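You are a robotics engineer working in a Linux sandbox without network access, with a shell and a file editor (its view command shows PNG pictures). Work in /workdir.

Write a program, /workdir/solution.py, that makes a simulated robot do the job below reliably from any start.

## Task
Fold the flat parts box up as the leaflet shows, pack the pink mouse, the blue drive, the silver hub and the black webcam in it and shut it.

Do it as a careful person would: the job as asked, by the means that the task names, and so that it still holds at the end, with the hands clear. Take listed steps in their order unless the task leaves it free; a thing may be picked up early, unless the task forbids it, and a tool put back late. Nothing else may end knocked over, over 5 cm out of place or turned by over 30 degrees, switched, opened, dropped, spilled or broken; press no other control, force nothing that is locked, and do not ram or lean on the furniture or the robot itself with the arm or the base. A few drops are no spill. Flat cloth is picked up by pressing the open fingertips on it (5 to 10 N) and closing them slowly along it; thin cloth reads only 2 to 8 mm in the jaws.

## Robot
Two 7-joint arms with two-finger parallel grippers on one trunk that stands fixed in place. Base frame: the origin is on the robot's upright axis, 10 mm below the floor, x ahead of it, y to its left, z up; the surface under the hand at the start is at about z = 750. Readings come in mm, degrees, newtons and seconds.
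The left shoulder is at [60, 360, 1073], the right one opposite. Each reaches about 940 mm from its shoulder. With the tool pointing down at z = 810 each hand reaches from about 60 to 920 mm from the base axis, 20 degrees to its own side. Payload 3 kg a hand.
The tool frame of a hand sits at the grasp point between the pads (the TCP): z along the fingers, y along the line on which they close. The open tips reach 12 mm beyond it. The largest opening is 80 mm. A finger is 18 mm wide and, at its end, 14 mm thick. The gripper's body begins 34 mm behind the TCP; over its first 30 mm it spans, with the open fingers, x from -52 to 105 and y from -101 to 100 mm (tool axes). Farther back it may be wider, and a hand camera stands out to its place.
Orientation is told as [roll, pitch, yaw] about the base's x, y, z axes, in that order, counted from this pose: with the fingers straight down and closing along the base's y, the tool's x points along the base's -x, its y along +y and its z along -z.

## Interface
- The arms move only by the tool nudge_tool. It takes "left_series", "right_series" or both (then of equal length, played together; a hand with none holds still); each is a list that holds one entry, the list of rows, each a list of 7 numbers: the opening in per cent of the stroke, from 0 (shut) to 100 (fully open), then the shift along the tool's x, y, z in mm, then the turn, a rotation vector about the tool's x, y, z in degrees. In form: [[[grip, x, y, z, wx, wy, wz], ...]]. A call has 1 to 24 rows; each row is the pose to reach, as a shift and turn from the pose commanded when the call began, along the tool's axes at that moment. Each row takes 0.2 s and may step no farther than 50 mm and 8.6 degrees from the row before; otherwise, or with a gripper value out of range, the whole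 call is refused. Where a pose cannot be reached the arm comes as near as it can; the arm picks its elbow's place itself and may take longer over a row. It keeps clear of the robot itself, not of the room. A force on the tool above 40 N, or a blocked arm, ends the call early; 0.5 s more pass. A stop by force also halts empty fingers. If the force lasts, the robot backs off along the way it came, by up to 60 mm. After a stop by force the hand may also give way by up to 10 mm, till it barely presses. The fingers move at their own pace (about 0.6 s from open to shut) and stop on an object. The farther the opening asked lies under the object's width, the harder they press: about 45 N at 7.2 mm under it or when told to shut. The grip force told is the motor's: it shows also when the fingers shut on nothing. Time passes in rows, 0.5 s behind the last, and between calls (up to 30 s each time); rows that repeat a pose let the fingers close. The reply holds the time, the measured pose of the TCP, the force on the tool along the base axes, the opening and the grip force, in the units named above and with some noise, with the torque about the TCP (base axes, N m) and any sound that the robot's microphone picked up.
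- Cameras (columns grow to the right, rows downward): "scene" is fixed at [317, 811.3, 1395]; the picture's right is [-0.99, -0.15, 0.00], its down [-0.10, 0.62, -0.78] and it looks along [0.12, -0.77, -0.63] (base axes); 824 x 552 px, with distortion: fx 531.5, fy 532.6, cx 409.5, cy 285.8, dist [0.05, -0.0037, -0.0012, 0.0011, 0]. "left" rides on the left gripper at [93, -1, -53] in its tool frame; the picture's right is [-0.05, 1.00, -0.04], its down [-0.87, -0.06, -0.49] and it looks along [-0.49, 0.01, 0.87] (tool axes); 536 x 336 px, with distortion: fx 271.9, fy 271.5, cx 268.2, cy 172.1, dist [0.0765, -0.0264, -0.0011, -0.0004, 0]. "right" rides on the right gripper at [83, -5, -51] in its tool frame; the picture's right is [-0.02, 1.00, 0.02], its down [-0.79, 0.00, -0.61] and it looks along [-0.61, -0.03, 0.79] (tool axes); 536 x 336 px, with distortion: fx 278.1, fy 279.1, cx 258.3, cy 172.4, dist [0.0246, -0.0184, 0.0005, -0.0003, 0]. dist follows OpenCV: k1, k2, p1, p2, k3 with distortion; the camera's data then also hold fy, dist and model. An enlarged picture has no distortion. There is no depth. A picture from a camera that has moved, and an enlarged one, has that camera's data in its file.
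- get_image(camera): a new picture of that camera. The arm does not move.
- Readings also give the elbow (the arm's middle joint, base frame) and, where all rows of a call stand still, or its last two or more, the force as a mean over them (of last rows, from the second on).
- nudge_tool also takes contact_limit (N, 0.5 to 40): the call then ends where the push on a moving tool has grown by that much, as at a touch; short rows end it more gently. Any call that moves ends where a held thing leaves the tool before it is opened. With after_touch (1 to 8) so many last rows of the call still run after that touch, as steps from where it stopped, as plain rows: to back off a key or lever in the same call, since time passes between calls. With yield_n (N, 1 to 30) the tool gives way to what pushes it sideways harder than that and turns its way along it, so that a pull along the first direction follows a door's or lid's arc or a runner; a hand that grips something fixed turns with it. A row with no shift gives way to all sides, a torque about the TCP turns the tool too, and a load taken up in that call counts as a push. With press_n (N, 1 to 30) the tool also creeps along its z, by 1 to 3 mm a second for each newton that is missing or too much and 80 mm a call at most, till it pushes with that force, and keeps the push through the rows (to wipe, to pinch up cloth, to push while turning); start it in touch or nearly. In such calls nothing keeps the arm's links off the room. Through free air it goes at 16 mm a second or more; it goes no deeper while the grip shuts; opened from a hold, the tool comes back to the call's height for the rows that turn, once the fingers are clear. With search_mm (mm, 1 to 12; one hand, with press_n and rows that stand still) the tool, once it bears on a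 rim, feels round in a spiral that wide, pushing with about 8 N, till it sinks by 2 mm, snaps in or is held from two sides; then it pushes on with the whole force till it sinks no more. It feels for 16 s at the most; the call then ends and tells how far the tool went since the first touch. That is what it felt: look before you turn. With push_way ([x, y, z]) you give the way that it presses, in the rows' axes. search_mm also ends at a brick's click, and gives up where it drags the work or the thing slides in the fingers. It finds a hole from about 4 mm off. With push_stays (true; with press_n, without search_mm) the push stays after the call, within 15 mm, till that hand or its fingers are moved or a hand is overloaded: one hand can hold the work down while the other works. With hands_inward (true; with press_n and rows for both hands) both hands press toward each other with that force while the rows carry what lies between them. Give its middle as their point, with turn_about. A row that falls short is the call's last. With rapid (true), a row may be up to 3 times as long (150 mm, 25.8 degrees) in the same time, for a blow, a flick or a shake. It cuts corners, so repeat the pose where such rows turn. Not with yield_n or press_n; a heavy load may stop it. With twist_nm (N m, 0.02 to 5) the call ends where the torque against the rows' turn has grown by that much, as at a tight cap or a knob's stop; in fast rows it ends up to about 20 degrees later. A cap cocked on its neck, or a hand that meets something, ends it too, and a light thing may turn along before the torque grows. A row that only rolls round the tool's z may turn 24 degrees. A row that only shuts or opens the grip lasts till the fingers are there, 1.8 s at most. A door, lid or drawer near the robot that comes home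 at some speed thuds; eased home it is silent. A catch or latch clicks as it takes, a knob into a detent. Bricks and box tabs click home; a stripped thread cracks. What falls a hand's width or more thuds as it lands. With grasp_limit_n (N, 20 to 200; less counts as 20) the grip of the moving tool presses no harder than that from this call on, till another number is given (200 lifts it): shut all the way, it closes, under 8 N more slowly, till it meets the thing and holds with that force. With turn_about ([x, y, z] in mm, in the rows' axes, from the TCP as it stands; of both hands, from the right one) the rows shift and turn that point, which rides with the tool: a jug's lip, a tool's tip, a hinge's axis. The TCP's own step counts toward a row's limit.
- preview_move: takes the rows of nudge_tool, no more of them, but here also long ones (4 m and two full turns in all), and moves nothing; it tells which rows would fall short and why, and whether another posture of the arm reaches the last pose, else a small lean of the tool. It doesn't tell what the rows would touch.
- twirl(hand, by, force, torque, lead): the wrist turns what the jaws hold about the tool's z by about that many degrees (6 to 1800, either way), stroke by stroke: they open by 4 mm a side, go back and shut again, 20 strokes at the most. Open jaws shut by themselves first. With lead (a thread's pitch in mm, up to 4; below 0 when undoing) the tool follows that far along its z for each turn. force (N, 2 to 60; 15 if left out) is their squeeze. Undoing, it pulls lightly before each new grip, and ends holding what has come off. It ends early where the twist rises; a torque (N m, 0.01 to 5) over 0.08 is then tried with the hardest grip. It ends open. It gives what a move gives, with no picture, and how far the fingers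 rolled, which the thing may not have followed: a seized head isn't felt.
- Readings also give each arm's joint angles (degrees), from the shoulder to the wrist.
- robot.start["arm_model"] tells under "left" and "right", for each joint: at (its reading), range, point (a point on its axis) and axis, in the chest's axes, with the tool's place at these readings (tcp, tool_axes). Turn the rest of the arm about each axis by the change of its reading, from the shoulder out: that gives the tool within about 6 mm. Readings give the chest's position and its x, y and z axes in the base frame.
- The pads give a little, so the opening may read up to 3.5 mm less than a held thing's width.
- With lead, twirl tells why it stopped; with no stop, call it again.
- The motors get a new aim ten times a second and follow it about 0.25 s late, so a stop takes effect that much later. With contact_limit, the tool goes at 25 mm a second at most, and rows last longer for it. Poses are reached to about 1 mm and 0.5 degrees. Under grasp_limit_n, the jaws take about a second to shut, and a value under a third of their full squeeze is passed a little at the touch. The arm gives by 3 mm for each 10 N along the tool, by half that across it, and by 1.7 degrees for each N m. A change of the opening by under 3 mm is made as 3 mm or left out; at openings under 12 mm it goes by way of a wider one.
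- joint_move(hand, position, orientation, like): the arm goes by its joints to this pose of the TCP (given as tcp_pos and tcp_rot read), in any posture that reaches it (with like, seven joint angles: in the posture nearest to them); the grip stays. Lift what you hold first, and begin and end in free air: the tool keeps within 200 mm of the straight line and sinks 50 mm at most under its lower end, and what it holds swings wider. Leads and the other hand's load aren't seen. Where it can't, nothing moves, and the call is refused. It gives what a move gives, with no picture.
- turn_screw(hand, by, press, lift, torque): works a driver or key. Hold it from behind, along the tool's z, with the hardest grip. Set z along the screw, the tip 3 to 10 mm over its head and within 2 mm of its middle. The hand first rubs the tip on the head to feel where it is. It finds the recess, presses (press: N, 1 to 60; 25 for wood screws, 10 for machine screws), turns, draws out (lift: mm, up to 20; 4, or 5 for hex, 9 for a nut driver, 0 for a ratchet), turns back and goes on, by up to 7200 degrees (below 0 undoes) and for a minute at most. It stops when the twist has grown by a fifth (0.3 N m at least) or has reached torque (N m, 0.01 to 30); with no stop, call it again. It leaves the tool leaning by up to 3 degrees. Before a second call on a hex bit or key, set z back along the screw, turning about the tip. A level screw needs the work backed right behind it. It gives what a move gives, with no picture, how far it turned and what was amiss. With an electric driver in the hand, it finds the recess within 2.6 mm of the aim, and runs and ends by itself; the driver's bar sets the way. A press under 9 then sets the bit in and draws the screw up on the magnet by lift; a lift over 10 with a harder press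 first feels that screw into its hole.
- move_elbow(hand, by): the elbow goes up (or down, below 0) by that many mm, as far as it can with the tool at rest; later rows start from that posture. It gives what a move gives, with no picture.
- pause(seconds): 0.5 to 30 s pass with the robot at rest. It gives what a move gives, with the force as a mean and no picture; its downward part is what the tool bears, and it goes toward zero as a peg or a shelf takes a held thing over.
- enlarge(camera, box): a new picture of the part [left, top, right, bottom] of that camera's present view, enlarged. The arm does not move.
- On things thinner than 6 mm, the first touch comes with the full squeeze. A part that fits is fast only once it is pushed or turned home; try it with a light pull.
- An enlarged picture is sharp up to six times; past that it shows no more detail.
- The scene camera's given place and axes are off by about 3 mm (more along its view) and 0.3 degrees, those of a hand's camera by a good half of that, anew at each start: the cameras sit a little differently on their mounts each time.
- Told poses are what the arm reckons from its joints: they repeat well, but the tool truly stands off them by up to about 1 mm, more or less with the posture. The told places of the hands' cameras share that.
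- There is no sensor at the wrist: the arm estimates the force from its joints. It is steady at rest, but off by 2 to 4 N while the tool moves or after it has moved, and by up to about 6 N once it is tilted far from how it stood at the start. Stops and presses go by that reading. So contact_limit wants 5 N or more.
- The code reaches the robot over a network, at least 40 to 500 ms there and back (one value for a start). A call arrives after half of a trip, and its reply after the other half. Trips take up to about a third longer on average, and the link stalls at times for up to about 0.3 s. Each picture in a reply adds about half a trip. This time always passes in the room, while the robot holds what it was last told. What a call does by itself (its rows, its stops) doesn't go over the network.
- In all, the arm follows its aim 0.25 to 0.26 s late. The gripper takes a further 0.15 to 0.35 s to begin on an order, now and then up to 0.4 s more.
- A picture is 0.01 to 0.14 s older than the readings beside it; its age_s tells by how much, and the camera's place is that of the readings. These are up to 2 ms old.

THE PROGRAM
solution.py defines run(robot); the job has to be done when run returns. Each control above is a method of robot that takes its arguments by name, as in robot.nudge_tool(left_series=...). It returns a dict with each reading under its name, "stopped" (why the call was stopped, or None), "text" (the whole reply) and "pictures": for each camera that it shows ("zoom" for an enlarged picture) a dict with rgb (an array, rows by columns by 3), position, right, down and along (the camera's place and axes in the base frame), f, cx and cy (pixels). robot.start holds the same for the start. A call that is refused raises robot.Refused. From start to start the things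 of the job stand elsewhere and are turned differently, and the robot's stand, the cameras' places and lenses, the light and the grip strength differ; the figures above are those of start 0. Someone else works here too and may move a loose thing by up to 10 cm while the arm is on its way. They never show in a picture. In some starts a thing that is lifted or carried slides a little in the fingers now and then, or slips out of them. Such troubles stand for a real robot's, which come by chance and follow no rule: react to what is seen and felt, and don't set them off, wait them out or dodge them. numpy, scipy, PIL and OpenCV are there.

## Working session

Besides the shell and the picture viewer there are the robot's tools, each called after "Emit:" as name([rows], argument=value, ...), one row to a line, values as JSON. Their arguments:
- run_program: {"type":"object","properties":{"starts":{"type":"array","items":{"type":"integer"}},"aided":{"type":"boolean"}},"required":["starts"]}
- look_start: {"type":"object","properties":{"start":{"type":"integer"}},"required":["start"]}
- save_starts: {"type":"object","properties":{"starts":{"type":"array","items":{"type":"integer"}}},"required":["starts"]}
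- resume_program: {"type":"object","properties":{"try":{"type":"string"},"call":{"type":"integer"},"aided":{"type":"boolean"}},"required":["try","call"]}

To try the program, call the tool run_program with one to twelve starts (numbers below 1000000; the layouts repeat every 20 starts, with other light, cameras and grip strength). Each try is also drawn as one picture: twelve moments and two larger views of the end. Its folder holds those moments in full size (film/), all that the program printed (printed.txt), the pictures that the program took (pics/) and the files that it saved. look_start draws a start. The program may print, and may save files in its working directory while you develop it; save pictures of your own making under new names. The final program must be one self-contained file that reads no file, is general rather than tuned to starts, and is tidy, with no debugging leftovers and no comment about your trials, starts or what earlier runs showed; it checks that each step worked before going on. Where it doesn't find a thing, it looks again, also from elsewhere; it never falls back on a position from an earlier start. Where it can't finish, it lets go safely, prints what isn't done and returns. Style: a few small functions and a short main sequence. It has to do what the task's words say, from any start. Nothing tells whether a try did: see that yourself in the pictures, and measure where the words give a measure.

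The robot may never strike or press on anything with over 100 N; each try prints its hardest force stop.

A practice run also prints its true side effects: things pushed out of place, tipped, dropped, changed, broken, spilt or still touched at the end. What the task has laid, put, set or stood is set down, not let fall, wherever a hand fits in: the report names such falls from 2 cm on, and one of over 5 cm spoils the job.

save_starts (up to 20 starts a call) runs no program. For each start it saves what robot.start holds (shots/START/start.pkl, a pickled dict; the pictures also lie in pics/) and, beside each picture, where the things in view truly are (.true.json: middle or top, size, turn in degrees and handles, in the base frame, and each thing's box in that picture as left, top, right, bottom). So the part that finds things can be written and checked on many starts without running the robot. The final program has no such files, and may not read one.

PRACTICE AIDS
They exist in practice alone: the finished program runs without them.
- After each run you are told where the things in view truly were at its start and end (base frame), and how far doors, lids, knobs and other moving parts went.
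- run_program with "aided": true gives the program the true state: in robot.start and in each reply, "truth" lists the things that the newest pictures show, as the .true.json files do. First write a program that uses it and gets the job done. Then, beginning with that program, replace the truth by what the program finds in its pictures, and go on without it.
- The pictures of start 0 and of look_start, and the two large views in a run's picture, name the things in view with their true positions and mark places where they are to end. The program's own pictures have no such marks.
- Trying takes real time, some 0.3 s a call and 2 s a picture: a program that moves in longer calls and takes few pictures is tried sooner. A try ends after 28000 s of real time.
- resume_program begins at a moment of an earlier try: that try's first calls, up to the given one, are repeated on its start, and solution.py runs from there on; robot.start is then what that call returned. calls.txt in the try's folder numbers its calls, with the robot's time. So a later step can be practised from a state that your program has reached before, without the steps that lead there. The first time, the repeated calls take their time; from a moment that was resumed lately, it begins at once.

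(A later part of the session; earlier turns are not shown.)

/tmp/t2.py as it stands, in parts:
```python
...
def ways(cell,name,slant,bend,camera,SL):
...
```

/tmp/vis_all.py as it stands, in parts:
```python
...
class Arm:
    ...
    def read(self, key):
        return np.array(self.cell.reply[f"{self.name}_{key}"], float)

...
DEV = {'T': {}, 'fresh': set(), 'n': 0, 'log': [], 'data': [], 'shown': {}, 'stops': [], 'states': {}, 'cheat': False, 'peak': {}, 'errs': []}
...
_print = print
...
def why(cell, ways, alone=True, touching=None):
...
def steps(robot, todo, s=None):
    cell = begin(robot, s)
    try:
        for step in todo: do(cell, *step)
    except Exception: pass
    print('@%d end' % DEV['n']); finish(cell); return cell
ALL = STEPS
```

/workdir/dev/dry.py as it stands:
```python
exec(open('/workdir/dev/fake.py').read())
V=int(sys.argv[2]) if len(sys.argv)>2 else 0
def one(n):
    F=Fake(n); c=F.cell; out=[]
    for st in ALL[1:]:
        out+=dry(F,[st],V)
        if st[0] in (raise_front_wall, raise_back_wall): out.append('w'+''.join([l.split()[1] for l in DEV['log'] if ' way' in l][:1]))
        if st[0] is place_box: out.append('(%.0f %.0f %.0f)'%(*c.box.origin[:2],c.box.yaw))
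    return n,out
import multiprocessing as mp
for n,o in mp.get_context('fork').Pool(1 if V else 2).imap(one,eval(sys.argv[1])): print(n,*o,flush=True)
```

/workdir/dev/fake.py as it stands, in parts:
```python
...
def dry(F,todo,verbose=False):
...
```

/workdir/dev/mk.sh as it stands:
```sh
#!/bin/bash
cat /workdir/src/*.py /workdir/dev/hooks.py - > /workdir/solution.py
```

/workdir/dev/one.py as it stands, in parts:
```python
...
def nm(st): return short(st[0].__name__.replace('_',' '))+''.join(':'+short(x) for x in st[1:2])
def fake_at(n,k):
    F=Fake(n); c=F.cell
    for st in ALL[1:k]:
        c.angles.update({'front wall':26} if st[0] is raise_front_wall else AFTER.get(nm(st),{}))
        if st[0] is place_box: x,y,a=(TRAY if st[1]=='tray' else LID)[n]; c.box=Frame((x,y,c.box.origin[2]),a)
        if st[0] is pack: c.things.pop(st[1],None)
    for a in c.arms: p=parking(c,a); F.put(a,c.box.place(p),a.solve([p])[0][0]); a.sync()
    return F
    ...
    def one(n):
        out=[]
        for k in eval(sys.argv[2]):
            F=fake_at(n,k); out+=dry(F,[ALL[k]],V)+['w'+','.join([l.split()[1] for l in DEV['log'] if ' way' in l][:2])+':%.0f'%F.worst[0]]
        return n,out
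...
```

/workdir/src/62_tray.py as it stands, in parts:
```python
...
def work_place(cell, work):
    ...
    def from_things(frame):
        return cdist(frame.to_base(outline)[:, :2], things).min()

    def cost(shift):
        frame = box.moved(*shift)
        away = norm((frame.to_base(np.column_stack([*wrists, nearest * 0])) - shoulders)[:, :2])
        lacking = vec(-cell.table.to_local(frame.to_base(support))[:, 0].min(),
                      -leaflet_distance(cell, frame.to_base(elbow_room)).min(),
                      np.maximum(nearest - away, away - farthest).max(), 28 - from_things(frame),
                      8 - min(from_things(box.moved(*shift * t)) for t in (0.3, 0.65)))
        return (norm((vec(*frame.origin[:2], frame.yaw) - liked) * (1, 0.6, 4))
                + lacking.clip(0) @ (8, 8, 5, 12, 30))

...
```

```bash
cd /workdir && cat src/80_shut.py src/90_job.py; cat dev/hooks.py
```

```text
# ---------------------------------------------------------------- shutting

HALF_SHUT, TUCKING = 56, range(58, 83, 2)  # angles of the lid's crease


def behind_lid(slope):
    """The pose that pushes the lid's far end with the sides of both fingers."""
    R = tool(90, 22, 90)
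    corner = folded("lid", {"back wall": min(slope, 90), "lid": max(slope - 90, 0)}, (0, 280, 0))
    return tips(corner + R @ (9, 0, min(20, corner[2] - 8)), R, OPEN)


def astride_hinge(camera, lid):
    """The pose with one finger as a stop behind the back wall and the other one on the lid."""
    return tips(vec(0, 84, 36), tool(camera, 96 - lid, 90), OPEN, 90)


def before_box(y, z):
    return over_wall(0, -90, y, z, 30, OPEN)


def before_flap(lid, flap):
    """The pose of the right hand whose fingertips hold the flap at these crease angles."""
    _, y, z = folded("flap", {"back wall": 90, "lid": lid, "flap": flap}, (0, 303, 0))
    return before_box(y - 7, max(z - 4, 59))


def way_to_shut(cell, camera):
    """The left hand's poses: up to where the box needs no holding, over to half shut, and down."""
    rest = min(cell.angles["back wall"] + cell.angles["lid"], 40)
    on_lid = folded("lid", {"back wall": 90, "lid": 40}, (0, 249, 0))
    up = [shifted(behind_lid(rest), 50 * Y), *map(behind_lid, np.linspace(rest, 114, 10)),
          finger_back(on_lid, tool(camera, 30, 90), OPEN, -90)]
    over = [shifted(astride_hinge(camera, 50), 9 * Y), astride_hinge(camera, HALF_SHUT)]
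    down = [astride_hinge(camera, lid) for lid in TUCKING]
    return Way(cell.left, up + over + down, [standing_edges({})], (up, over, down))


def swing_lid_over(cell, up, over):
    descend(cell, cell.left, up[0])
    cell.angles.update({"back wall": sprung(90), "lid": sprung(HALF_SHUT)})
    cell.left.move(*up, step=12)
    cell.right.back_off(18 * UP, -45 * Y)
    cell.left.move(*over, step=8)


def tuck_flap(cell, down):
    """The right hand guides the flap in behind the front wall while the left one brings the lid down."""
    left, right = cell.arms
    right.move(before_box(-115, 175), before_flap(HALF_SHUT - 10, 0))
    right.move(*[before_flap(HALF_SHUT, flap) for flap in range(15, 106, 15)], step=8)
    for lid, pose in zip(TUCKING, down):
        left.move(pose, step=2)
        right.move(before_flap(lid, min(110, 182 - lid)), step=3)
    right.back_off(-60 * Y)
    left.move(shifted(down[-1], -6 * UP), step=2)
    left.press(-UP, 15, settle=9)
    left.back_off(vec(0, 4, 12))


def confirm_shut(cell):
    """See that the lid stays down, from as high as an open one would stand."""
    ways = [Way(arm, [tips(vec(0, -40, safe_height(cell)) + 60 * heading(camera), tool(camera), OPEN)])
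            for arm, camera in product(cell.arms, (180, 0))]
    views = views_over(cell, reach(cell, ways))
    _, angles, share = match_box(views, cell.box, dict.fromkeys(PANELS, 90.0), ["lid"])
    if share < 0.55 or angles["back wall"] + angles["lid"] < 172:
        raise Trouble("the lid springs back")


def shut(cell):
    """The right hand holds the box down till the left one has pushed the lid over."""
    hold_down(cell, approach(cell, [Way(cell.right, [before_box(-71, 52)])]), 18)
    up, over, down = reach(cell, [way_to_shut(cell, camera) for camera in (180, 0)], alone=False).how
    swing_lid_over(cell, up, over)
    tuck_flap(cell, down)
    confirm_shut(cell)
    for arm in cell.arms:
        stand_by(cell, arm)


# ---------------------------------------------------------------- the job

STEPS = [
    (survey,), (raise_left_side,), (place_box, "tray"), (raise_right_side,),
    (flatten_side, "right side"), (flatten_side, "left side"),
    *[(fold_ear, f"{side} {end} ear") for end in ("front", "back") for side in ("left", "right")],
    (raise_front_wall,), (roll_front_wall,), (press_front_wall,),
    (place_box, "lid"), (raise_back_wall,), *[(bend_panel, name) for name in BENDS],
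    (fold_wing, "right wing"), (fold_wing, "left wing"),
    *[(pack, name) for name in THINGS],
    (shut,),
]


def run(robot):
    cell = Cell(robot)
    for done, step in enumerate(STEPS):
        try:
            attempt(cell, *step)
        except Trouble:
            print("Not done:", "; ".join(described(*left) for left in STEPS[done:]))
            return
    print("The box is folded, packed and shut.")


# ======== DEV HOOKS
import time, pickle, sys, base64, traceback
np.set_printoptions(precision=1, suppress=True, linewidth=200)
POSES = [[423.97, 130.31, 751.02, -8.95], [618.24, 71.6, 736.02, 11.14], [616.38, 100.02, 738.02, 20.69], [506.12, 78.28, 739.98, 25.6], [687.78, 200.65, 740.02, -8.08], [512.08, 244.99, 739.02, -12.55], [587.06, 217.77, 747.02, -11.31], [434.83, 171.62, 732.98, 5.88], [522.71, 68.17, 739.98, -1.97], [434.19, 261.43, 732.98, 20.97], [521.03, 247.81, 749.02, 30.6], [572.91, 190.04, 733.02, 10.08], [390.74, 218.93, 739.98, 2.77], [525.82, 209.43, 735.98, -0.24], [458.38, 160.1, 744.98, -7.91], [582.83, 199.81, 747.98, 55.73], [560.26, 221.81, 745.98, 35.67], [518.16, 16.38, 740.02, -22.67], [488.86, 289.36, 748.98, 3.17], [488.97, 233.15, 746.02, -5.04]]
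MODEL = {'left': {'at': [11.08, 16.79, 4.71, 109.25, -1.67, 54.0, 16.64], 'range': [[-164.0, 164.0], [-99.0, 99.0], [-164.0, 164.0], [6.0, 174.0], [-164.0, 164.0], [-33.0, 179.0], [-209.0, 119.0]], 'point': [[60.0, 360.0, 0.0], [60.0, 360.0, 0.0], [149.6, 342.4, 302.5], [225.5, 320.7, 278.8], [570.5, 220.5, 119.9], [570.5, 220.5, 119.9], [654.8, 195.3, 12.9]], 'axis': [[0.0, 0.0, -1.0], [0.1922, 0.9813, 0.0], [-0.2836, 0.0555, -0.9573], [0.2688, 0.9629, -0.0237], [-0.7755, 0.231, 0.5875], [0.2854, 0.9584, -0.0001], [-0.0002, 0.0002, 1.0]], 'slides': [False, False, False, False, False, False, False], 'tcp': [654.9, 195.3, -87.1], 'tool_axes': [[-1.0, -0.001, -0.0002], [-0.001, 1.0, -0.0002], [0.0002, -0.0002, -1.0]]}, 'right': {'at': [4.9, -21.08, 5.04, 151.6, 2.4, 49.42, 8.04], 'range': [[-164.0, 164.0], [-99.0, 99.0], [-164.0, 164.0], [6.0, 174.0], [-164.0, 164.0], [-33.0, 179.0], [-209.0, 119.0]], 'point': [[60.0, -360.0, 0.0], [60.0, -360.0, 0.0], [-53.2, -369.7, 294.9], [22.5, -355.9, 324.4], [363.9, -304.2, 137.3], [363.9, -304.2, 137.3], [451.1, -291.8, 30.3]], 'axis': [[0.0, 0.0, 1.0], [-0.0854, 0.9963, 0.0], [-0.3583, -0.0307, 0.9331], [-0.1668, 0.9855, -0.0316], [0.7521, 0.1064, -0.6504], [-0.1399, 0.9902, 0.0002], [0.0, 0.0002, -1.0]], 'slides': [False, False, False, False, False, False, False], 'tcp': [451.1, -291.8, -69.7], 'tool_axes': [[-1.0, -0.0001, 0.0], [-0.0001, 1.0, 0.0002], [0.0, 0.0002, -1.0]]}}
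DEV = {'T': {}, 'fresh': set(), 'n': 0, 'log': [], 'data': [], 'shown': {}, 'stops': [], 'states': {}, 'cheat': False, 'peak': {}, 'errs': []}
def short(n): return ''.join(w[0] for w in n.split())
def dlog(*a): DEV['log'].append(' '.join(map(str, a)))
class Spy:
    def __init__(s, robot):
        s.r = robot; s.Refused = robot.Refused; s.start = dict(robot.start); s.note(robot.start)
        if 'arm_model' not in s.start or len(s.start['pictures']) < 3:
            s.start = s.pause(seconds=0.5); s.start['arm_model'] = MODEL
            s.start['pictures'] = {c: s.get_image(camera=c)['pictures'][c] for c in ('left', 'right', 'scene')}
    def note(s, r):
        if r.get('truth'): DEV['fresh'] = set()
        for t in r.get('truth') or []:
            n = t['name'].replace('flat parts box ', '').replace('lid wing', 'wing').replace('lid flap', 'flap'); DEV['T'][n] = t; DEV['fresh'].add(n)
            if 'now' in t: DEV['peak'][n] = max(DEV['peak'].get(n, 0), t['now'])
        return r
    def __getattr__(s, k):
        def call(**kw):
            DEV['n'] += 1
            r = DEV['last'] = s.note(getattr(s.r, k)(**kw))
            cell = DEV.get('cell')
            if cell and k in ('nudge_tool', 'joint_move'):
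                f = sys._getframe(1)
                while f.f_code.co_name in ('move', 'press', 'grip', 'back_off', 'lower', 'anchored', 'jump', 'travel', 'swing_to'): f = f.f_back
                arm = cell.left if 'left_series' in kw or kw.get('hand') == 'left' else cell.right
                cell.reply = r; m = arm.measured()
                dlog('#%d' % DEV['n'], f.f_code.co_name[:9], arm.name[0], '%.0f,%.0f,%.0f' % tuple(tip_of(m)), 'ln%.0f' % np.degrees(np.arccos(min(1, -m.R[2, 2]))), 'F%.0f,%.0f,%.0f' % tuple(arm.force()), 'g%.1f:%.0fN' % (m.gap, arm.read('grip_force')), 'oF%.0f,%.0f,%.0f' % tuple(cell.other(arm).force()) if norm(cell.other(arm).force()) > 7 else '', state())
                for l in r['text'].split('\n'):
                    if l.startswith(('sound', 'stopped')) or 'out of reach' in l:
                        l = l.replace('the force on the tool passed its limit at ', '').split('(the readings')[0].split('; the comm')[0][:110]; dlog('   !!', l)
                        if f.f_code.co_name not in ('set_down', 'feel_table', 'bend_over') or 'limit' in r['text'] and 'passed its' in r['text']: DEV['stops'].append('#%d %s %s' % (DEV['n'], f.f_code.co_name[:9], l.split('): ')[-1][:40]))
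            return r
        return call
def state(all=False):
    T = DEV['T']; b = T.get('flat parts box')
    if not b: return ''
    B = DEV['cell'].box; d = B.to_local(b['centre']); a = (b['yaw'] - B.yaw + 180) % 360 - 180; out = []
    if norm(d[:2]) > 1.5 or abs(a) > 0.7: out.append(f"box{d[0]:+.0f},{d[1]:+.0f},{a:+.1f}")
    if b['tilt']: out.append(f"TILT{b['tilt']}")
    for n, t in sorted(T.items()):
        if 'now' in t and (all and abs(t['now']) > 2 or abs(t['now'] - DEV['shown'].get(n, 0)) > 1.5): out.append(f"{short(n)}={t['now']:.0f}"); DEV['shown'][n] = t['now']
    return ' '.join(out)
def true_box():
    b = DEV['T']['flat parts box']; return Frame((*b['centre'][:2], DEV['cell'].box.origin[2]), b['yaw'])
def true_angles(): return {n: t['now'] for n, t in DEV['T'].items() if 'now' in t}
_view_init = View.__init__
def view_init(self, arm):
    _view_init(self, arm); c = arm.cell; pic = dict(DEV['last']['pictures'][arm.name]); pic['rgb'] = cv2.imencode('.png', pic['rgb'])[1]
    f = sys._getframe(1); tag = f.f_code.co_name, DEV.get('step'), f.f_locals.get('loose') or f.f_locals.get('name')
    DEV['data'].append(dict(n=DEV['n'], tag=tag, arm=arm.name, pic=pic, reply={k: v for k, v in c.reply.items() if k not in ('pictures', 'truth', 'text')}, state=dump(c), T=dict(DEV['T']), fresh=set(DEV['fresh'])))
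View.__init__ = view_init
_look = look
def look(cell, views, *loose):
    for d in DEV['data'][-2:]: d['tag'] = 'look', DEV['step'], loose
    out = _look(cell, views, *loose)
    if DEV['T']:
        at = views[0].arm.aim.p * (1, 1, 0); t = true_box(); e = norm(t.to_base(at) - cell.box.to_base(at)); A = {n: a for n, a in true_angles().items() if n in DEV['fresh'] and n not in ('wall top', 'inner wall')}
        bad = [n for n in A if abs(cell.angles[n] - A[n]) > (5 if n in loose else 9)]
        DEV['errs'].append('%.0f' % e + ('' if out else '!') + ''.join('%s%+.0f' % (short(n), cell.angles[n] - A[n]) for n in bad) + (':%.0f' % A.get(loose[0], -1) if 0 else ''))
        if DEV['cheat']: cell.angles.update({n: A[n] for n in bad})
    elif loose or not out: DEV['errs'].append(' '.join('%s%.0f' % (short(n), cell.angles[n]) for n in loose) + ('' if out else '!'))
    dlog('#%d' % DEV['n'], 'LOOK', out, {short(n): round(float(cell.angles[n])) for n in loose}, state()); return out
_match_box = match_box
def match_box(views, frame, angles, loose):
    out = _match_box(views, frame, angles, loose)
    if sys._getframe(1).f_code.co_name == 'confirm_shut': DEV['errs'].append('shut%.0f+%.0f/%.2f' % (out[1]['back wall'], out[1]['lid'], out[2]))
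    return out
_track = track
def track(cell, name, views):
    last = cell.things[name]; out = _track(cell, name, views); t = DEV['T'].get(name); f = cell.things[name]
    e = short(name) + ('' if out else '!') + ('>%.0f' % last.distance(f, 0) if last.distance(f, 0) > 6 else '')
    if t and name in DEV['fresh']: e += '(%.0f,%.0f,%.0f)' % (*f.to_local(t['centre'])[:2], half_turns_off(t['yaw'] - f.yaw))
    DEV['errs'].append(e); return out
_print = print
def print(*a, **k):
    if sys._getframe(1).f_code.co_name == 'attempt': dlog('RETRY', *a); DEV['stops'].append('R' if 'stopped' in a[0] else 'R(%s)' % a[0].split('failed: ', 1)[1][-32:])
    else: _print(*a, **k)
_reach = reach
def reach(cell, ways, alone=True, touching=None, helper=()):
    try:
        way = _reach(cell, ways, alone, touching, helper); dlog('   way', [w is way for w in ways].index(True), 'of', len(ways)); return way
    except Trouble as e:
        if 'room' in str(e): why(cell, ways[:6], alone, touching)
        raise
def why(cell, ways, alone=True, touching=None):
    things = cell.box.to_local(thing_points(cell, but=touching)); none = np.zeros((0, 3))
    for way in ways:
        arm, poses = way[:2]; o = cell.other(arm); others = o.solve([parking(cell, o)])[0]
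        h = hovering(cell, poses[0]); path = [upright(h, VIEW_HEIGHT) if alone else h, h] + poses; out = []; cards = way.card or [standing_edges(cell.angles)]
        for sw in SWIVELS[:3]:
            q, sp = arm.solve(path, sw); k = np.argmin(sp); low, high = arm.model['range'].T
            r0, r1 = room(cell, arm, q, others), room(cell, arm, q, others if alone else o.joints())
            c = np.array(list(map(arm.clearance, poses, q[2:], cycle(cards), cycle([none])))); t = min(map(arm.clearance, poses, q[2:], cycle([none]), cycle([things])))
            out.append('j%d@%d:%.0f rm@%d:%.0f ot@%d:%.0f cd@%d:%.0f' % (1 + np.argmin(np.minimum(q[k] - np.maximum(low, (-180, -180, -180, 35, -180, -180, -360)), high - q[k])), k, sp[k], r0.argmin(), r0.min(), r1.argmin(), r1.min(), c.argmin() + 2, min(c.min(), 99)))
        dlog('  why', arm.name[0], ' | '.join(out), 'dq%.0f th%.0f' % (np.abs(np.diff(q, axis=0)).max(), min(t, 99)))
def dump(c):
    fr = lambda f: f and (f.origin.tolist(), float(f.yaw))
    return dict(table=fr(c.table), box=fr(c.box), leaflet=fr(c.leaflet), angles={k: float(v) for k, v in c.angles.items()}, things={k: fr(f) for k, f in c.things.items()}, arms=[(a.mount.tolist(), None if a.white is None else a.white.tolist(), float(a.commanded.gap)) for a in c.arms])
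def restore(c, s):
    c.box, c.leaflet, c.angles, c.things = Frame(*s['box']), s['leaflet'] and Frame(*s['leaflet']), dict(s['angles']), {k: Frame(*f) for k, f in s['things'].items()}
    c.table = s.get('table') and Frame(*s['table'])
    for a, (m, w, g) in zip(c.arms, s['arms']): a.mount, a.white, a.commanded = np.array(m), w and np.array(w), a.commanded._replace(gap=g)
def begin(robot, s=None):
    if s: DEV['n'] = s['n']; DEV['T'].update(s.get('T', {}))
    cell = Cell(Spy(robot)); DEV['cell'] = cell
    if s: restore(cell, s)
    return cell
def snap(cell, at=(0, -40, 30), half=190):
    c = cell.robot.start['pictures']['scene']; d = cell.box.to_base(at) - c['position']; z = d @ c['along']
    u, v, h = c['cx'] + c['f'] * (d @ c['right']) / z, c['cy'] + c['f'] * (d @ c['down']) / z, c['f'] * half / z
    H, W = c['rgb'].shape[:2]
    cell.robot.enlarge(camera='scene', box=[int(max(0, u - h)), int(max(0, v - .7 * h)), int(min(W - 1, u + h)), int(min(H - 1, v + .7 * h))])
def report(loud, *a):
    with open('summary.txt', 'a') as f: _print(*a, file=f)
    if loud: _print(' '.join(map(str, a)).replace('the force on the tool changed by as much', 'touch').replace('the held thing left the tool', 'slip')[:420])
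def do(cell, step, *a):
    name = DEV['step'] = step.__name__[:12] + ''.join(' ' + short(x) for x in a[:1]); dlog('=====', name); n0 = DEV['n']; before = true_angles()
    DEV['states'][n0] = dict(dump(cell), n=n0, T={k: {'now': v} for k, v in before.items()})
    try: attempt(cell, step, *a, tries=4); res = ''
    except BaseException as e:
        res = 'FAIL ' + (str(e)[:70] if isinstance(e, Trouble) else traceback.format_exc()[-500:]); dlog(res); raise
    finally:
        A = true_angles()
        report(bool(DEV['stops'] or res or name == 'shut'), f'@{n0}', name, *[f"{short(n)}={v:.0f}" for n, v in sorted(A.items()) if abs(v - before.get(n, 0)) > 3], 'e' + ','.join(DEV['errs']) if DEV['errs'] else '', *DEV['stops'], res); DEV['stops'] = []; DEV['errs'] = []
def finish(cell):
    DEV['states'][DEV['n']] = dict(dump(cell), n=DEV['n'], T={k: {'now': v} for k, v in true_angles().items()})
    open('log.txt', 'w').write('\n'.join(DEV['log']) + '\n'); pickle.dump((DEV['data'], DEV['states']), open('data.pkl', 'wb'))
def steps(robot, todo, s=None):
    cell = begin(robot, s)
    try:
        for step in todo: do(cell, *step)
    except Exception: pass
    print('@%d end' % DEV['n']); finish(cell); return cell
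ALL = STEPS
```

```bash
cd /workdir && export OMP_NUM_THREADS=1 && dev/mk.sh <<'E'
def run(robot): steps(robot, ALL)
E
timeout 560 python3 dev/dry.py "range(20)" 2>&1 | cut -c1-200 | tail -30
```

```text
0 (464 143 -17) w0 (484 216 -17) w0
1 (531 152 -3) w0 (538 152 -11) w0
2 (556 107 -5) w0 (556 114 -7) w0
3 (533 151 -2) w0 (540 151 -10) w0
4 (641 221 -12) w4 (621 121 -0) w0
5 (532 205 -3) w0 (539 152 -11) w0
6 (534 211 -5) w0 (534 151 -11) w0
7 (482 152 6) rfw/raise_f-25 w0 (462 252 -6) w0
8 (510 148 -2) w0 (510 168 -8) w0
9 (487 214 7) rrs/raise_r!room fe:rbe/fold_ea!room rfw/raise_f-11 w0 (427 281 -9) w0
10 (514 221 1) w0 (534 148 -11) w0
11 (533 210 -2) w0 (513 137 -8) w0
12 (438 312 11) fe:lbe/confirm!room w0 (398 345 -7) w0
13 (533 202 -2) w0 (513 149 -8) w0
14 (465 107 4) rfw/raise_f-37 w0 (418 274 -10) w0
15 (556 213 -2) w0 (549 153 -4) w0
16 (513 202 -2) w0 (506 149 -4) w0
17 (531 149 -3) w0 (538 149 -11) w0
18 (482 316 3) w0 (449 256 -7) w0
19 (516 253 -1) w0 (503 153 -5) w0
```

```bash
cd /workdir && ls old; grep -n -A4 '"tray": (' old/src_115/62_tray.py; ls runs | tail; grep -n -A6 '"tray": (' runs/121_start14/*.py 2>/dev/null | head; cat dev/dry.py; cat dev/loud.py; cat dev/one.py
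```

```text
60_crease_pinch.py
hooks_091.py
src_091
src_100
src_103
src_109
src_115
src_122
6:    "tray": (vec(530, 150, -2), [("left", -140, 90, 230, 750), ("left", -330, -80, 200, 750),
7-                                 ("left", 100, -180, 300, 780), ("right", 150, -90, 300, 845),
8-                                 ("right", -250, -80, 200, 720)]),
9-    "lid": (vec(540, 150, -14), [("left", -100, 215, 335, 750), ("left", 100, -170, 300, 760),
10-                                 ("left", 100, 215, 300, 760), ("right", 0, -70, 300, 750)]),
120_start14
120_start48
120_start56
120_start60
120_start62
120_start72
121_start14
121_start62
121_start72
122_start62
1027:    "tray": (vec(530, 150, -2), [("left", -140, 90, 310, 750), ("left", -330, -80, 200, 750),
1028-                                 ("left", 100, -180, 300, 780), ("right", 150, -90, 300, 845),
1029-                                 ("right", -250, -80, 200, 720)]),
1030-    "lid": (vec(540, 150, -14), [("left", -100, 215, 335, 750), ("left", 100, -170, 300, 760),
1031-                                 ("left", 214, 378, 300, 772), ("right", 0, -70, 300, 750)]),
1032-}
1033-ASIDE = vec(-30, -40, 0)  # takes the right hand from the left side out from under the left arm
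exec(open('/workdir/dev/fake.py').read())
V=int(sys.argv[2]) if len(sys.argv)>2 else 0
def one(n):
    F=Fake(n); c=F.cell; out=[]
    for st in ALL[1:]:
        out+=dry(F,[st],V)
        if st[0] in (raise_front_wall, raise_back_wall): out.append('w'+''.join([l.split()[1] for l in DEV['log'] if ' way' in l][:1]))
        if st[0] is place_box: out.append('(%.0f %.0f %.0f)'%(*c.box.origin[:2],c.box.yaw))
    return n,out
import multiprocessing as mp
for n,o in mp.get_context('fork').Pool(1 if V else 2).imap(one,eval(sys.argv[1])): print(n,*o,flush=True)
import sys; A=sys.argv[1:]; sys.argv=sys.argv[:1]
exec(open('/workdir/dev/one.py').read())
for n,k in eval(A[0]):
    F=fake_at(n,k); F.loud=1; _print(n,nm(ALL[k])); _print(dry(F,[ALL[k]],3),[l.strip() for l in DEV['log'] if ' way' in l])
exec(open('/workdir/dev/fake.py').read())
TRAY=[(464,223,-5),(531,152,-3),(556,107,-5),(533,151,-2),(641,221,-12),(532,205,-3),(534,211,-5),(482,165,2),(510,148,-2),(447,268,9),(514,221,1),(533,210,-2),(444,312,13),(533,202,-2),(465,147,4),(556,213,-2),(513,202,-2),(531,149,-3),(456,322,13),(516,253,-1)]
LID=[(484,216,-17),(538,152,-11),(556,114,-7),(540,151,-10),(621,121,0),(539,152,-11),(534,151,-11),(462,252,-6),(510,168,-8),(434,281,-7),(534,148,-11),(513,137,-8),(404,365,-3),(513,149,-8),(438,300,-4),(549,153,-4),(506,149,-4),(538,149,-11),(456,255,-5),(503,153,-5)]
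def nm(st): return short(st[0].__name__.replace('_',' '))+''.join(':'+short(x) for x in st[1:2])
def fake_at(n,k):
    F=Fake(n); c=F.cell
    for st in ALL[1:k]:
        c.angles.update({'front wall':26} if st[0] is raise_front_wall else AFTER.get(nm(st),{}))
        if st[0] is place_box: x,y,a=(TRAY if st[1]=='tray' else LID)[n]; c.box=Frame((x,y,c.box.origin[2]),a)
        if st[0] is pack: c.things.pop(st[1],None)
    for a in c.arms: p=parking(c,a); F.put(a,c.box.place(p),a.solve([p])[0][0]); a.sync()
    return F
if len(sys.argv)>2:
    V=int(sys.argv[3]) if len(sys.argv)>3 else 0
    def one(n):
        out=[]
        for k in eval(sys.argv[2]):
            F=fake_at(n,k); out+=dry(F,[ALL[k]],V)+['w'+','.join([l.split()[1] for l in DEV['log'] if ' way' in l][:2])+':%.0f'%F.worst[0]]
        return n,out
    import multiprocessing as mp
    _print(' | '.join(' '.join([str(n),*o]) for n,o in mp.get_context('fork').Pool(1 if V else 2).imap(one,eval(sys.argv[1]))))
```

```bash
cd /workdir && export OMP_NUM_THREADS=1 && cat dev/fake.py | head -60
```

```text
exec(open('/workdir/dev/vis.py').read())
LAY=pickle.load(open('/workdir/dev/layouts.pkl','rb'))
class Fake:
    class Refused(Exception): pass
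    def __init__(s,n,rows=True):
        s.start=start_of(n); s.r={k:v for k,v in s.start.items() if k not in('pictures','truth')}; s.cell=c=Cell(s); restore(c,LAY[n]); s.rows=rows; s.worst=(99,'')
        DEV['cell']=c; c.reply=s.r
        for a in c.arms: p=parking(c,a); s.put(a,c.box.place(p),a.solve([p])[0][0]); a.sync()
    def put(s,a,pose,q,text=''):
        n=a.name; s.r.update({n+'_tcp_pos':pose.p,n+'_tcp_rot':Rotation.from_matrix(pose.R@TOOL_DOWN).as_euler('xyz',degrees=True),n+'_finger_gap':max(pose.gap,8),n+'_joint angles':q,n+'_grip_force':10,n+'_contact_force':s.cell.box.R@(-6*(n=='right'),0,10),'stopped':None,'text':text}); return s.r
    def joint_move(s,hand,position,orientation,like):
        a=getattr(s.cell,hand); return s.put(a,Pose(vec(*position),Rotation.from_euler('xyz',orientation,degrees=True).as_matrix()@TOOL_DOWN,a.commanded.gap),vec(*like))
    def nudge_tool(s,left_series=None,right_series=None,**kw):
        a=s.cell.left if left_series else s.cell.right; rows=vec(*(left_series or right_series)[0]); p0,R0,_=s.cell.box.place(a.measured()); q=a.joints()[None]; low,high=a.model['range'].T; Q=[]; bad=''
        for r in rows[::-1][::2][::-1]:
            p,R=p0+R0@r[1:4],R0@turn(r[4:],1)
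            for _ in range(6):
                pts,ax,at,now=a.links(q); e=np.hstack([(p-at)/300,np.cross(now,R[None],axis=1).sum(2)/2])[0]
                if norm(e)<.004: break
                J=np.dstack([np.cross(ax,at-pts)/300,ax])[:,0].T*((q[0]>low)&(q[0]<high)|(_==0)); q=np.clip(q+np.degrees(J.T@np.linalg.solve(J@J.T+1e-3*np.eye(6),e)),low,high)
            if norm(e)>.02: bad='out of reach'
            Q.append(q[0])
        m=room(s.cell,a,vec(*Q),s.cell.other(a).joints()).min()
        if getattr(s,'loud',0) and m<12: _print('  ',a.name,sys._getframe(2).f_code.co_name,sys._getframe(3).f_code.co_name,'%.0f'%m,room(s.cell,a,vec(*Q),s.cell.other(a).joints()).round(),s.cell.box.to_local(p).round(),q[0].round(),bad)
        if m<s.worst[0]:
            f=sys._getframe(1)
            while f.f_code.co_name in ('move','press','grip','back_off','anchored'): f=f.f_back
            s.worst=(m,f.f_code.co_name)
        return s.put(a,Pose(p,R,r[0]*.8),q[0],bad)
def look(cell,views,*loose): return True
def View(arm): return None
def track(*a): return True
def grip_thing(*a): pass
def attempt(cell,step,*a,tries=1): return step(cell,*a)
def dry(F,todo,verbose=False):
    c=F.cell; out=[]
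    for step,*a in todo:
        F.worst=(99,''); DEV['log']=[]; name=short(step.__name__.replace('_',' '))+''.join(':'+short(x) for x in a[:1])
        try: step(c,*a)
        except Trouble as e:
            tb=[f.name for f in traceback.extract_tb(e.__traceback__)]; out.append(f"{name}/{[t for t in tb if t not in('reach','approach','travel','check','move','stand_by')][-1][:7]}!{str(e).split()[-1]}")
            if verbose: print(out[-1],*[l for l in DEV['log'] if 'why' in l][:verbose],sep='\n',flush=True)
            for arm in c.arms: p=parking(c,arm); F.put(arm,c.box.place(p),arm.solve([p])[0][0]); arm.sync()
            c.angles.update(AFTER.get(name,{}))
        else:
            if F.worst[0]<-8: out.append(f"{name}/{F.worst[1][:7]}{F.worst[0]:.0f}")
    return out
AFTER={'rrs':{'right side':22},'rls':{'left side':47},'fs:rs':{'right side':90,'right front ear':-35,'right back ear':-35},'fs:ls':{'left side':90,'left front ear':-35,'left back ear':-35},**{'fe:'+short(n):{n:90} for n in PANELS if 'ear' in n},'rfw':{'front wall':90,'wall top':90,'inner wall':90,'right side':90},'rbw':{'back wall':29},'bp:rw':{'right wing':46},'bp:lw':{'left wing':46},'fw:rw':{'right wing':90},'fw:lw':{'left wing':90},'bp:f':{'flap':60,'back wall':10}}
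def match_box(v,f,a,l): return f,a,1
```

```bash
cd /workdir && export OMP_NUM_THREADS=1 && grep -n '"tray": (' runs/120_start14/*.py; cat runs/120_*/summary.txt | grep -i "room\|FAIL" | cut -c1-260; sed -i 's/("left", -140, 90, 310, 750)/("left", -140, 90, 230, 750)/' src/62_tray.py; dev/mk.sh <<'E'
def run(robot): steps(robot, ALL)
E
timeout 560 python3 dev/dry.py "[0,7,9,12,14,18]" 2>&1 | cut -c1-200 | tail -30
```

```text
1027:    "tray": (vec(530, 150, -2), [("left", -140, 90, 310, 750), ("left", -330, -80, 200, 750),
@140 flatten_side rs ls=51 rs=14 e1,3!rbe-36,3rbe-36,2,2!,2,2 R(the right side springs back) R(no hand finds room) R(no hand finds room) #213 take_hold the held thing left the tool R(no hand finds room) FAIL no hand finds room
@150 flatten_side rs rs=14 e1,4!rbe-36rs-7rw-14,3rbe-36rw-14ls-12,2,1,1 R(the right side springs back) R(no hand finds room) #207 take_hold the held thing left the tool R(no hand finds room) #220 take_hold the held thing left the tool R(no hand finds room) FAI
@104 flatten_side rs rs=13 e4rs-7,2!rbe-36rs-7,2rbe-36rs-10,3rs+68,1!rbe-36rs-5,1rbe-36rs-6,5rs+70,1!rs+68,4rs+68 R(the right side springs back) #148 take_hold the held thing left the tool R(the right side springs back) R(no hand finds room) R(no hand finds ro
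@132 flatten_side rs rs=15 e2,1!rbe-36rw-14,2rbe-36rw-14,1,1,1 R(the right side springs back) R(no hand finds room) R(no hand finds room) R(no hand finds room) FAIL no hand finds room
@148 flatten_side rs ls=36 rs=10 e4,1!rbe-36,1rbe-36,3,1!rs-5rbe-36,1ls-10rbe-36,3,1!rbe-36,1rs-6rbe-36,2 R(the right side springs back) R(the right side springs back) R(the right side springs back) #260 take_hold the held thing left the tool R( left side is n
@28 raise_left_s ls=17 e2,1,1,1,1 #48 rub_edge_ 40 N  R #72 rub_edge_ 40 N  R #96 rub_edge_ 40 N  R R(the left side springs back) FAIL the left side springs back
0 (464 223 -5) w0 (484 216 -17) w0
7 (482 165 2) rfw/raise_f-15 w0 (462 252 -6) w0
9 (447 268 9) w0 (434 281 -7) w0
12 (444 312 13) w0 (404 365 -3) w0
14 (465 147 4) fe:lbe/descend!reach rfw/raise_f-14 w0 (438 300 -4) w0
18 (456 322 13) w0 (456 255 -5) w0
```

```bash
cd /workdir && export OMP_NUM_THREADS=1 && grep -n '"tray": (' src/62_tray.py && sed -i 's/("left", -140, 90, 230, 750)/("left", -140, 90, 265, 750)/' src/62_tray.py; dev/mk.sh <<'E'
def run(robot): steps(robot, ALL)
E
timeout 560 python3 dev/dry.py "[0,7,9,12,14,18]" 2>&1 | cut -c1-200 | tail -30
```

```text
6:    "tray": (vec(530, 150, -2), [("left", -140, 90, 230, 750), ("left", -330, -80, 200, 750),
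0 (464 223 -5) w0 (484 216 -17) w0
7 (482 165 2) rfw/raise_f-15 w0 (462 252 -6) w0
9 (461 241 9) w0 (441 301 -5) w0 bp:f/bend_pa-12
12 (438 312 11) fe:lbe/confirm!room w0 (398 345 -7) w0
14 (465 147 4) fe:lbe/descend!reach rfw/raise_f-14 w0 (438 300 -4) w0
18 (476 302 9) w0 (456 275 -5) w0
```

```bash
cd /workdir && export OMP_NUM_THREADS=1 && sed -i 's/("left", -140, 90, 265, 750)/("left", -140, 90, 230, 750)/' src/62_tray.py; grep -n '"tray": (' src/62_tray.py; dev/mk.sh <<'E'
def run(robot): steps(robot, ALL)
E
timeout 500 python3 dev/loud.py "[(14,8),(14,10),(7,10)]" 2>&1 | cut -c1-220 | tail -30
```

```text
6:    "tray": (vec(530, 150, -2), [("left", -140, 90, 230, 750), ("left", -330, -80, 200, 750),
14 fe:lbe
   left travel reach 1 [10.  1.  7.] [-141.   75.  122.] [ -8. -21.  50. 172.  38.  26. -81.] 
   left descend fold_ear 7 [7.] [-141.   75.  122.] [ -8. -21.  50. 172.  38.  26. -81.] 
   left grip descend 7 [7.] [-141.   75.  122.] [ -8. -21.  50. 172.  38.  26. -81.] 
   left descend fold_ear 3 [ 3. 20.] [-141.   75.   61.] [-18.   1.  46. 174.  -5.   5. -53.] out of reach
fe:lbe/descend!reach
['fe:lbe/descend!reach'] ['way 0 of 4', 'way 0 of 15']
14 rfw
   left raise_front_wall dry -10 [ 36.  47.  57.  47.  30.  16.   4. -10.] [101. -29. 139.] [ 45.  24. -16. 115. -15.  56. -46.] 
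   right back_off raise_front_wall -14 [-13. -14.  -6.] [ -14. -203.   69.] [   2.   24.   34.  139.   39.   11. -100.] 
   left raise_front_wall dry -6 [-6. 20. 45. 66. 66. 57. 47. 36.] [101.  59.  36.] [  -8.   30.   21.  130.   58.   25. -131.] 
['rfw/raise_f-14'] ['way 0 of 8', 'way 0 of 9', 'way 0 of 4']
7 rfw
   left raise_front_wall dry -13 [ 35.  46.  56.  53.  34.  19.   5. -13.] [101. -29. 139.] [ 44.  27. -17. 114. -16.  53. -49.] 
   right back_off raise_front_wall -15 [-15. -13.  -3.] [  20. -203.   69.] [  2.  32.  32. 132.  23.  11. -87.] 
   left raise_front_wall dry -3 [-3. 25. 49. 71. 65. 56. 46. 35.] [101.  59.  36.] [ -12.   34.   22.  126.   51.   26. -129.] 
['rfw/raise_f-15'] ['way 0 of 8', 'way 1 of 9', 'way 0 of 4']
```

```bash
cd /workdir && export OMP_NUM_THREADS=1 && cat > /tmp/sc.py <<'E'
import sys; A=sys.argv[1:]; sys.argv=sys.argv[:1]
exec(open('/workdir/dev/one.py').read())
_rate=rate
def rate(*a):
    r=_rate(*a); _print('%.0f/%.0f'%r[:2],end=' '); return r
for n,k in eval(A[0]):
    F=fake_at(n,k); _print(n,nm(ALL[k])); _print(dry(F,[ALL[k]],0),[l.strip() for l in DEV['log'] if ' way' in l])
E
cp /tmp/sc.py dev/sc.py; timeout 500 python3 dev/sc.py "[(14,8),(9,8),(12,8),(0,8),(7,8),(18,8)]" 2>&1 | cut -c1-420 | tail -30
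```

```text
14 fe:lbe
25/0 9/0 -inf/0 -inf/0 -9/55 -inf/0 -inf/0 -inf/0 -inf/0 -inf/0 -inf/0 -inf/0 -inf/0 -inf/0 -inf/0 -inf/0 -inf/0 -inf/0 -inf/0 ['fe:lbe/descend!reach'] ['way 0 of 4', 'way 0 of 15']
9 fe:lbe
25/0 9/0 -inf/0 -inf/0 -inf/0 -inf/0 -inf/0 -inf/0 -inf/0 -inf/0 -11/55 -inf/0 -inf/0 -inf/0 -inf/0 -inf/0 -0/0 -inf/0 -inf/0 -5/0 -5/0 -inf/0 -inf/0 [] ['way 0 of 4', 'way 12 of 15', 'way 0 of 4']
12 fe:lbe
25/0 7/30 -inf/0 -inf/0 -inf/0 -inf/0 -inf/0 -inf/0 -inf/0 -inf/0 -inf/0 -inf/0 -inf/0 -inf/0 -inf/0 -inf/0 -0/0 -inf/0 -inf/0 -11/55 -11/55 -inf/0 -inf/0 [] ['way 0 of 4', 'way 12 of 15', 'way 0 of 4']
0 fe:lbe
25/0 9/0 -inf/0 -41/55 -inf/0 -inf/0 -inf/0 -inf/0 -inf/0 -inf/0 12/0 -inf/0 -inf/0 -inf/0 -inf/0 -inf/0 -0/0 -inf/0 -inf/0 15/0 15/0 -inf/0 -inf/0 [] ['way 0 of 4', 'way 6 of 15', 'way 0 of 4']
7 fe:lbe
25/0 9/0 -inf/0 -inf/0 -5/55 -inf/0 -inf/0 -4/30 -inf/0 -inf/0 13/55 -inf/0 -inf/0 -inf/0 -inf/0 -inf/0 -5/55 -inf/0 -inf/0 20/0 20/0 20/0 20/0 [] ['way 0 of 4', 'way 6 of 15', 'way 0 of 4']
18 fe:lbe
25/0 7/30 -inf/0 -inf/0 -inf/0 -inf/0 -inf/0 -inf/0 -inf/0 -inf/0 -8/55 -inf/0 -inf/0 -inf/0 -inf/0 -inf/0 -0/0 -inf/0 -inf/0 -3/0 -3/0 -inf/0 -inf/0 [] ['way 0 of 4', 'way 12 of 15', 'way 0 of 4']
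```

```bash
cd /workdir && export OMP_NUM_THREADS=1 && cat > dev/wy.py <<'E'
import sys; A=sys.argv[1:]; sys.argv=sys.argv[:1]
exec(open('/workdir/dev/one.py').read())
_r2=reach
def reach(cell, ways, alone=True, touching=None, helper=()):
    if len(ways)==int(A[1]):
        DEV['log']=[]; why(cell,[ways[i] for i in eval(A[2])],alone,touching); _print(*DEV['log'],sep='\n')
    return _r2(cell,ways,alone,touching,helper)
for n,k in eval(A[0]):
    F=fake_at(n,k); _print(n,nm(ALL[k])); _print(dry(F,[ALL[k]],0))
E
timeout 500 python3 dev/wy.py "[(14,8),(9,8)]" 15 "[0,1,3,6,7,12,13]" 2>&1 | cut -c1-220 | tail -30
```

```text
14 fe:lbe
  why l j4@0:-0 rm@5:81 ot@20:-21 cd@21:23 | j4@0:-0 rm@0:79 ot@19:-39 cd@21:23 | j4@0:-0 rm@0:79 ot@20:-3 cd@21:23 dq26 th99
  why l j4@0:-1 rm@4:82 ot@21:-49 cd@21:23 | j4@0:-0 rm@0:78 ot@21:-49 cd@21:23 | j4@0:-0 rm@0:78 ot@21:-49 cd@21:23 dq26 th99
  why l j4@0:-4 rm@0:50 ot@2:-43 cd@20:17 | j4@0:-5 rm@0:36 ot@21:-55 cd@20:17 | j4@0:-2 rm@9:64 ot@2:-39 cd@20:17 dq63 th99
  why l j4@0:5 rm@5:114 ot@21:-40 cd@2:14 | j4@0:4 rm@0:80 ot@2:-39 cd@2:14 | j4@0:6 rm@3:83 ot@21:-21 cd@2:14 dq43 th99
  why l j4@0:5 rm@0:114 ot@21:-42 cd@2:15 | j4@0:4 rm@0:80 ot@21:-39 cd@2:15 | j4@0:6 rm@3:84 ot@21:-30 cd@2:15 dq43 th99
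  why l j4@0:15 rm@16:141 ot@2:-48 cd@2:9 | j4@0:15 rm@16:141 ot@2:-60 cd@2:9 | j4@0:16 rm@16:141 ot@21:-37 cd@2:9 dq20 th99
  why l j4@0:15 rm@5:144 ot@21:-49 cd@2:10 | j4@0:15 rm@5:144 ot@2:-57 cd@2:10 | j4@0:16 rm@5:144 ot@21:-41 cd@2:10 dq20 th99
['fe:lbe/descend!reach']
9 fe:lbe
  why l j4@0:-11 rm@4:26 ot@21:-20 cd@21:23 | j4@0:-10 rm@4:23 ot@21:-17 cd@21:23 | j4@0:-10 rm@4:27 ot@21:-23 cd@21:23 dq36 th99
  why l j4@0:-11 rm@3:27 ot@21:-49 cd@21:23 | j4@0:-10 rm@3:23 ot@21:-49 cd@21:23 | j4@0:-10 rm@3:28 ot@21:-49 cd@21:23 dq36 th99
  why l j4@0:-12 rm@0:12 ot@0:12 cd@20:17 | j4@0:-13 rm@0:3 ot@0:3 cd@20:17 | j4@0:-11 rm@4:36 ot@21:7 cd@20:17 dq68 th99
  why l j4@0:-2 rm@4:58 ot@21:20 cd@2:14 | j4@0:-3 rm@0:46 ot@21:20 cd@2:14 | j4@0:-1 rm@3:53 ot@21:20 cd@2:14 dq46 th99
  why l j4@0:-2 rm@3:55 ot@21:-30 cd@2:15 | j4@0:-3 rm@0:47 ot@21:-30 cd@2:15 | j4@0:-1 rm@2:54 ot@21:-30 cd@2:15 dq45 th99
  why l j4@0:6 rm@4:82 ot@21:-0 cd@2:9 | j4@0:6 rm@4:82 ot@21:-0 cd@2:9 | j4@0:7 rm@4:82 ot@21:-0 cd@2:9 dq24 th99
  why l j4@0:6 rm@3:81 ot@21:-40 cd@2:10 | j4@0:6 rm@3:81 ot@21:-40 cd@2:10 | j4@0:7 rm@3:81 ot@21:-40 cd@2:10 dq24 th99
[]
```

```bash
cd /workdir && export OMP_NUM_THREADS=1 && cat dev/ed.py && python3 - <<'E'
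exec(open('/workdir/dev/ed.py').read())
import re
p='/workdir/src/62_tray.py'; s=open(p).read()
a='''                      np.maximum(nearest - away, away - farthest).max(), 28 - from_things(frame),
                      8 - min('''
b='''                      np.maximum(nearest - away, away - farthest).max(), (nearest + 80 - away).max(),
                      28 - from_things(frame), 8 - min('''
assert a in s
s=s.replace(a,b).replace('(8, 8, 5, 12, 30)','(8, 8, 5, 0.5, 12, 30)'); open(p,'w').write(s)
E
dev/mk.sh <<'E'
def run(robot): steps(robot, ALL)
E
timeout 560 python3 dev/dry.py "[0,7,9,12,14,18]" 2>&1 | cut -c1-200 | tail -30
```

```text
import glob,sys
def rep(a,b,n=1):
    hits=[f for f in glob.glob('/workdir/src/*.py')+['/workdir/dev/hooks.py','/workdir/dev/fake.py'] if a in open(f).read()]
    assert len(hits)==1 and (n is None or open(hits[0]).read().count(a)==n),(hits,a)
    s=open(hits[0]).read(); open(hits[0],'w').write(s.replace(a,b))
def redef(name,text):
    """Replace a top-level def/class."""
    import re
    for f in glob.glob('/workdir/src/*.py'):
        s=open(f).read(); m=re.search(r'^(def|class) %s\b.*?(?=\n\n\n|\n*\Z)'%name,s,re.S|re.M)
        if m:
            s=s[:m.start()]+text.strip('\n')+s[m.end():] if text.strip() else s[:m.start()]+s[m.end():].lstrip('\n')
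            open(f,'w').write(s); return
    raise KeyError(name)
0 (451 177 -5) w0 (491 230 -17) w0
7 (482 165 2) rfw/raise_f-15 w0 (462 332 -12) w0 p:bd/approac!room
9 (447 268 9) w0 (434 361 -17) w0
12 (444 312 13) w0 (404 372 -5) w0 s/shut!room
14 (465 107 4) rfw/raise_f-37 w0 (418 274 -10) w0
18 (456 322 13) w0 (456 295 -9) w0
```

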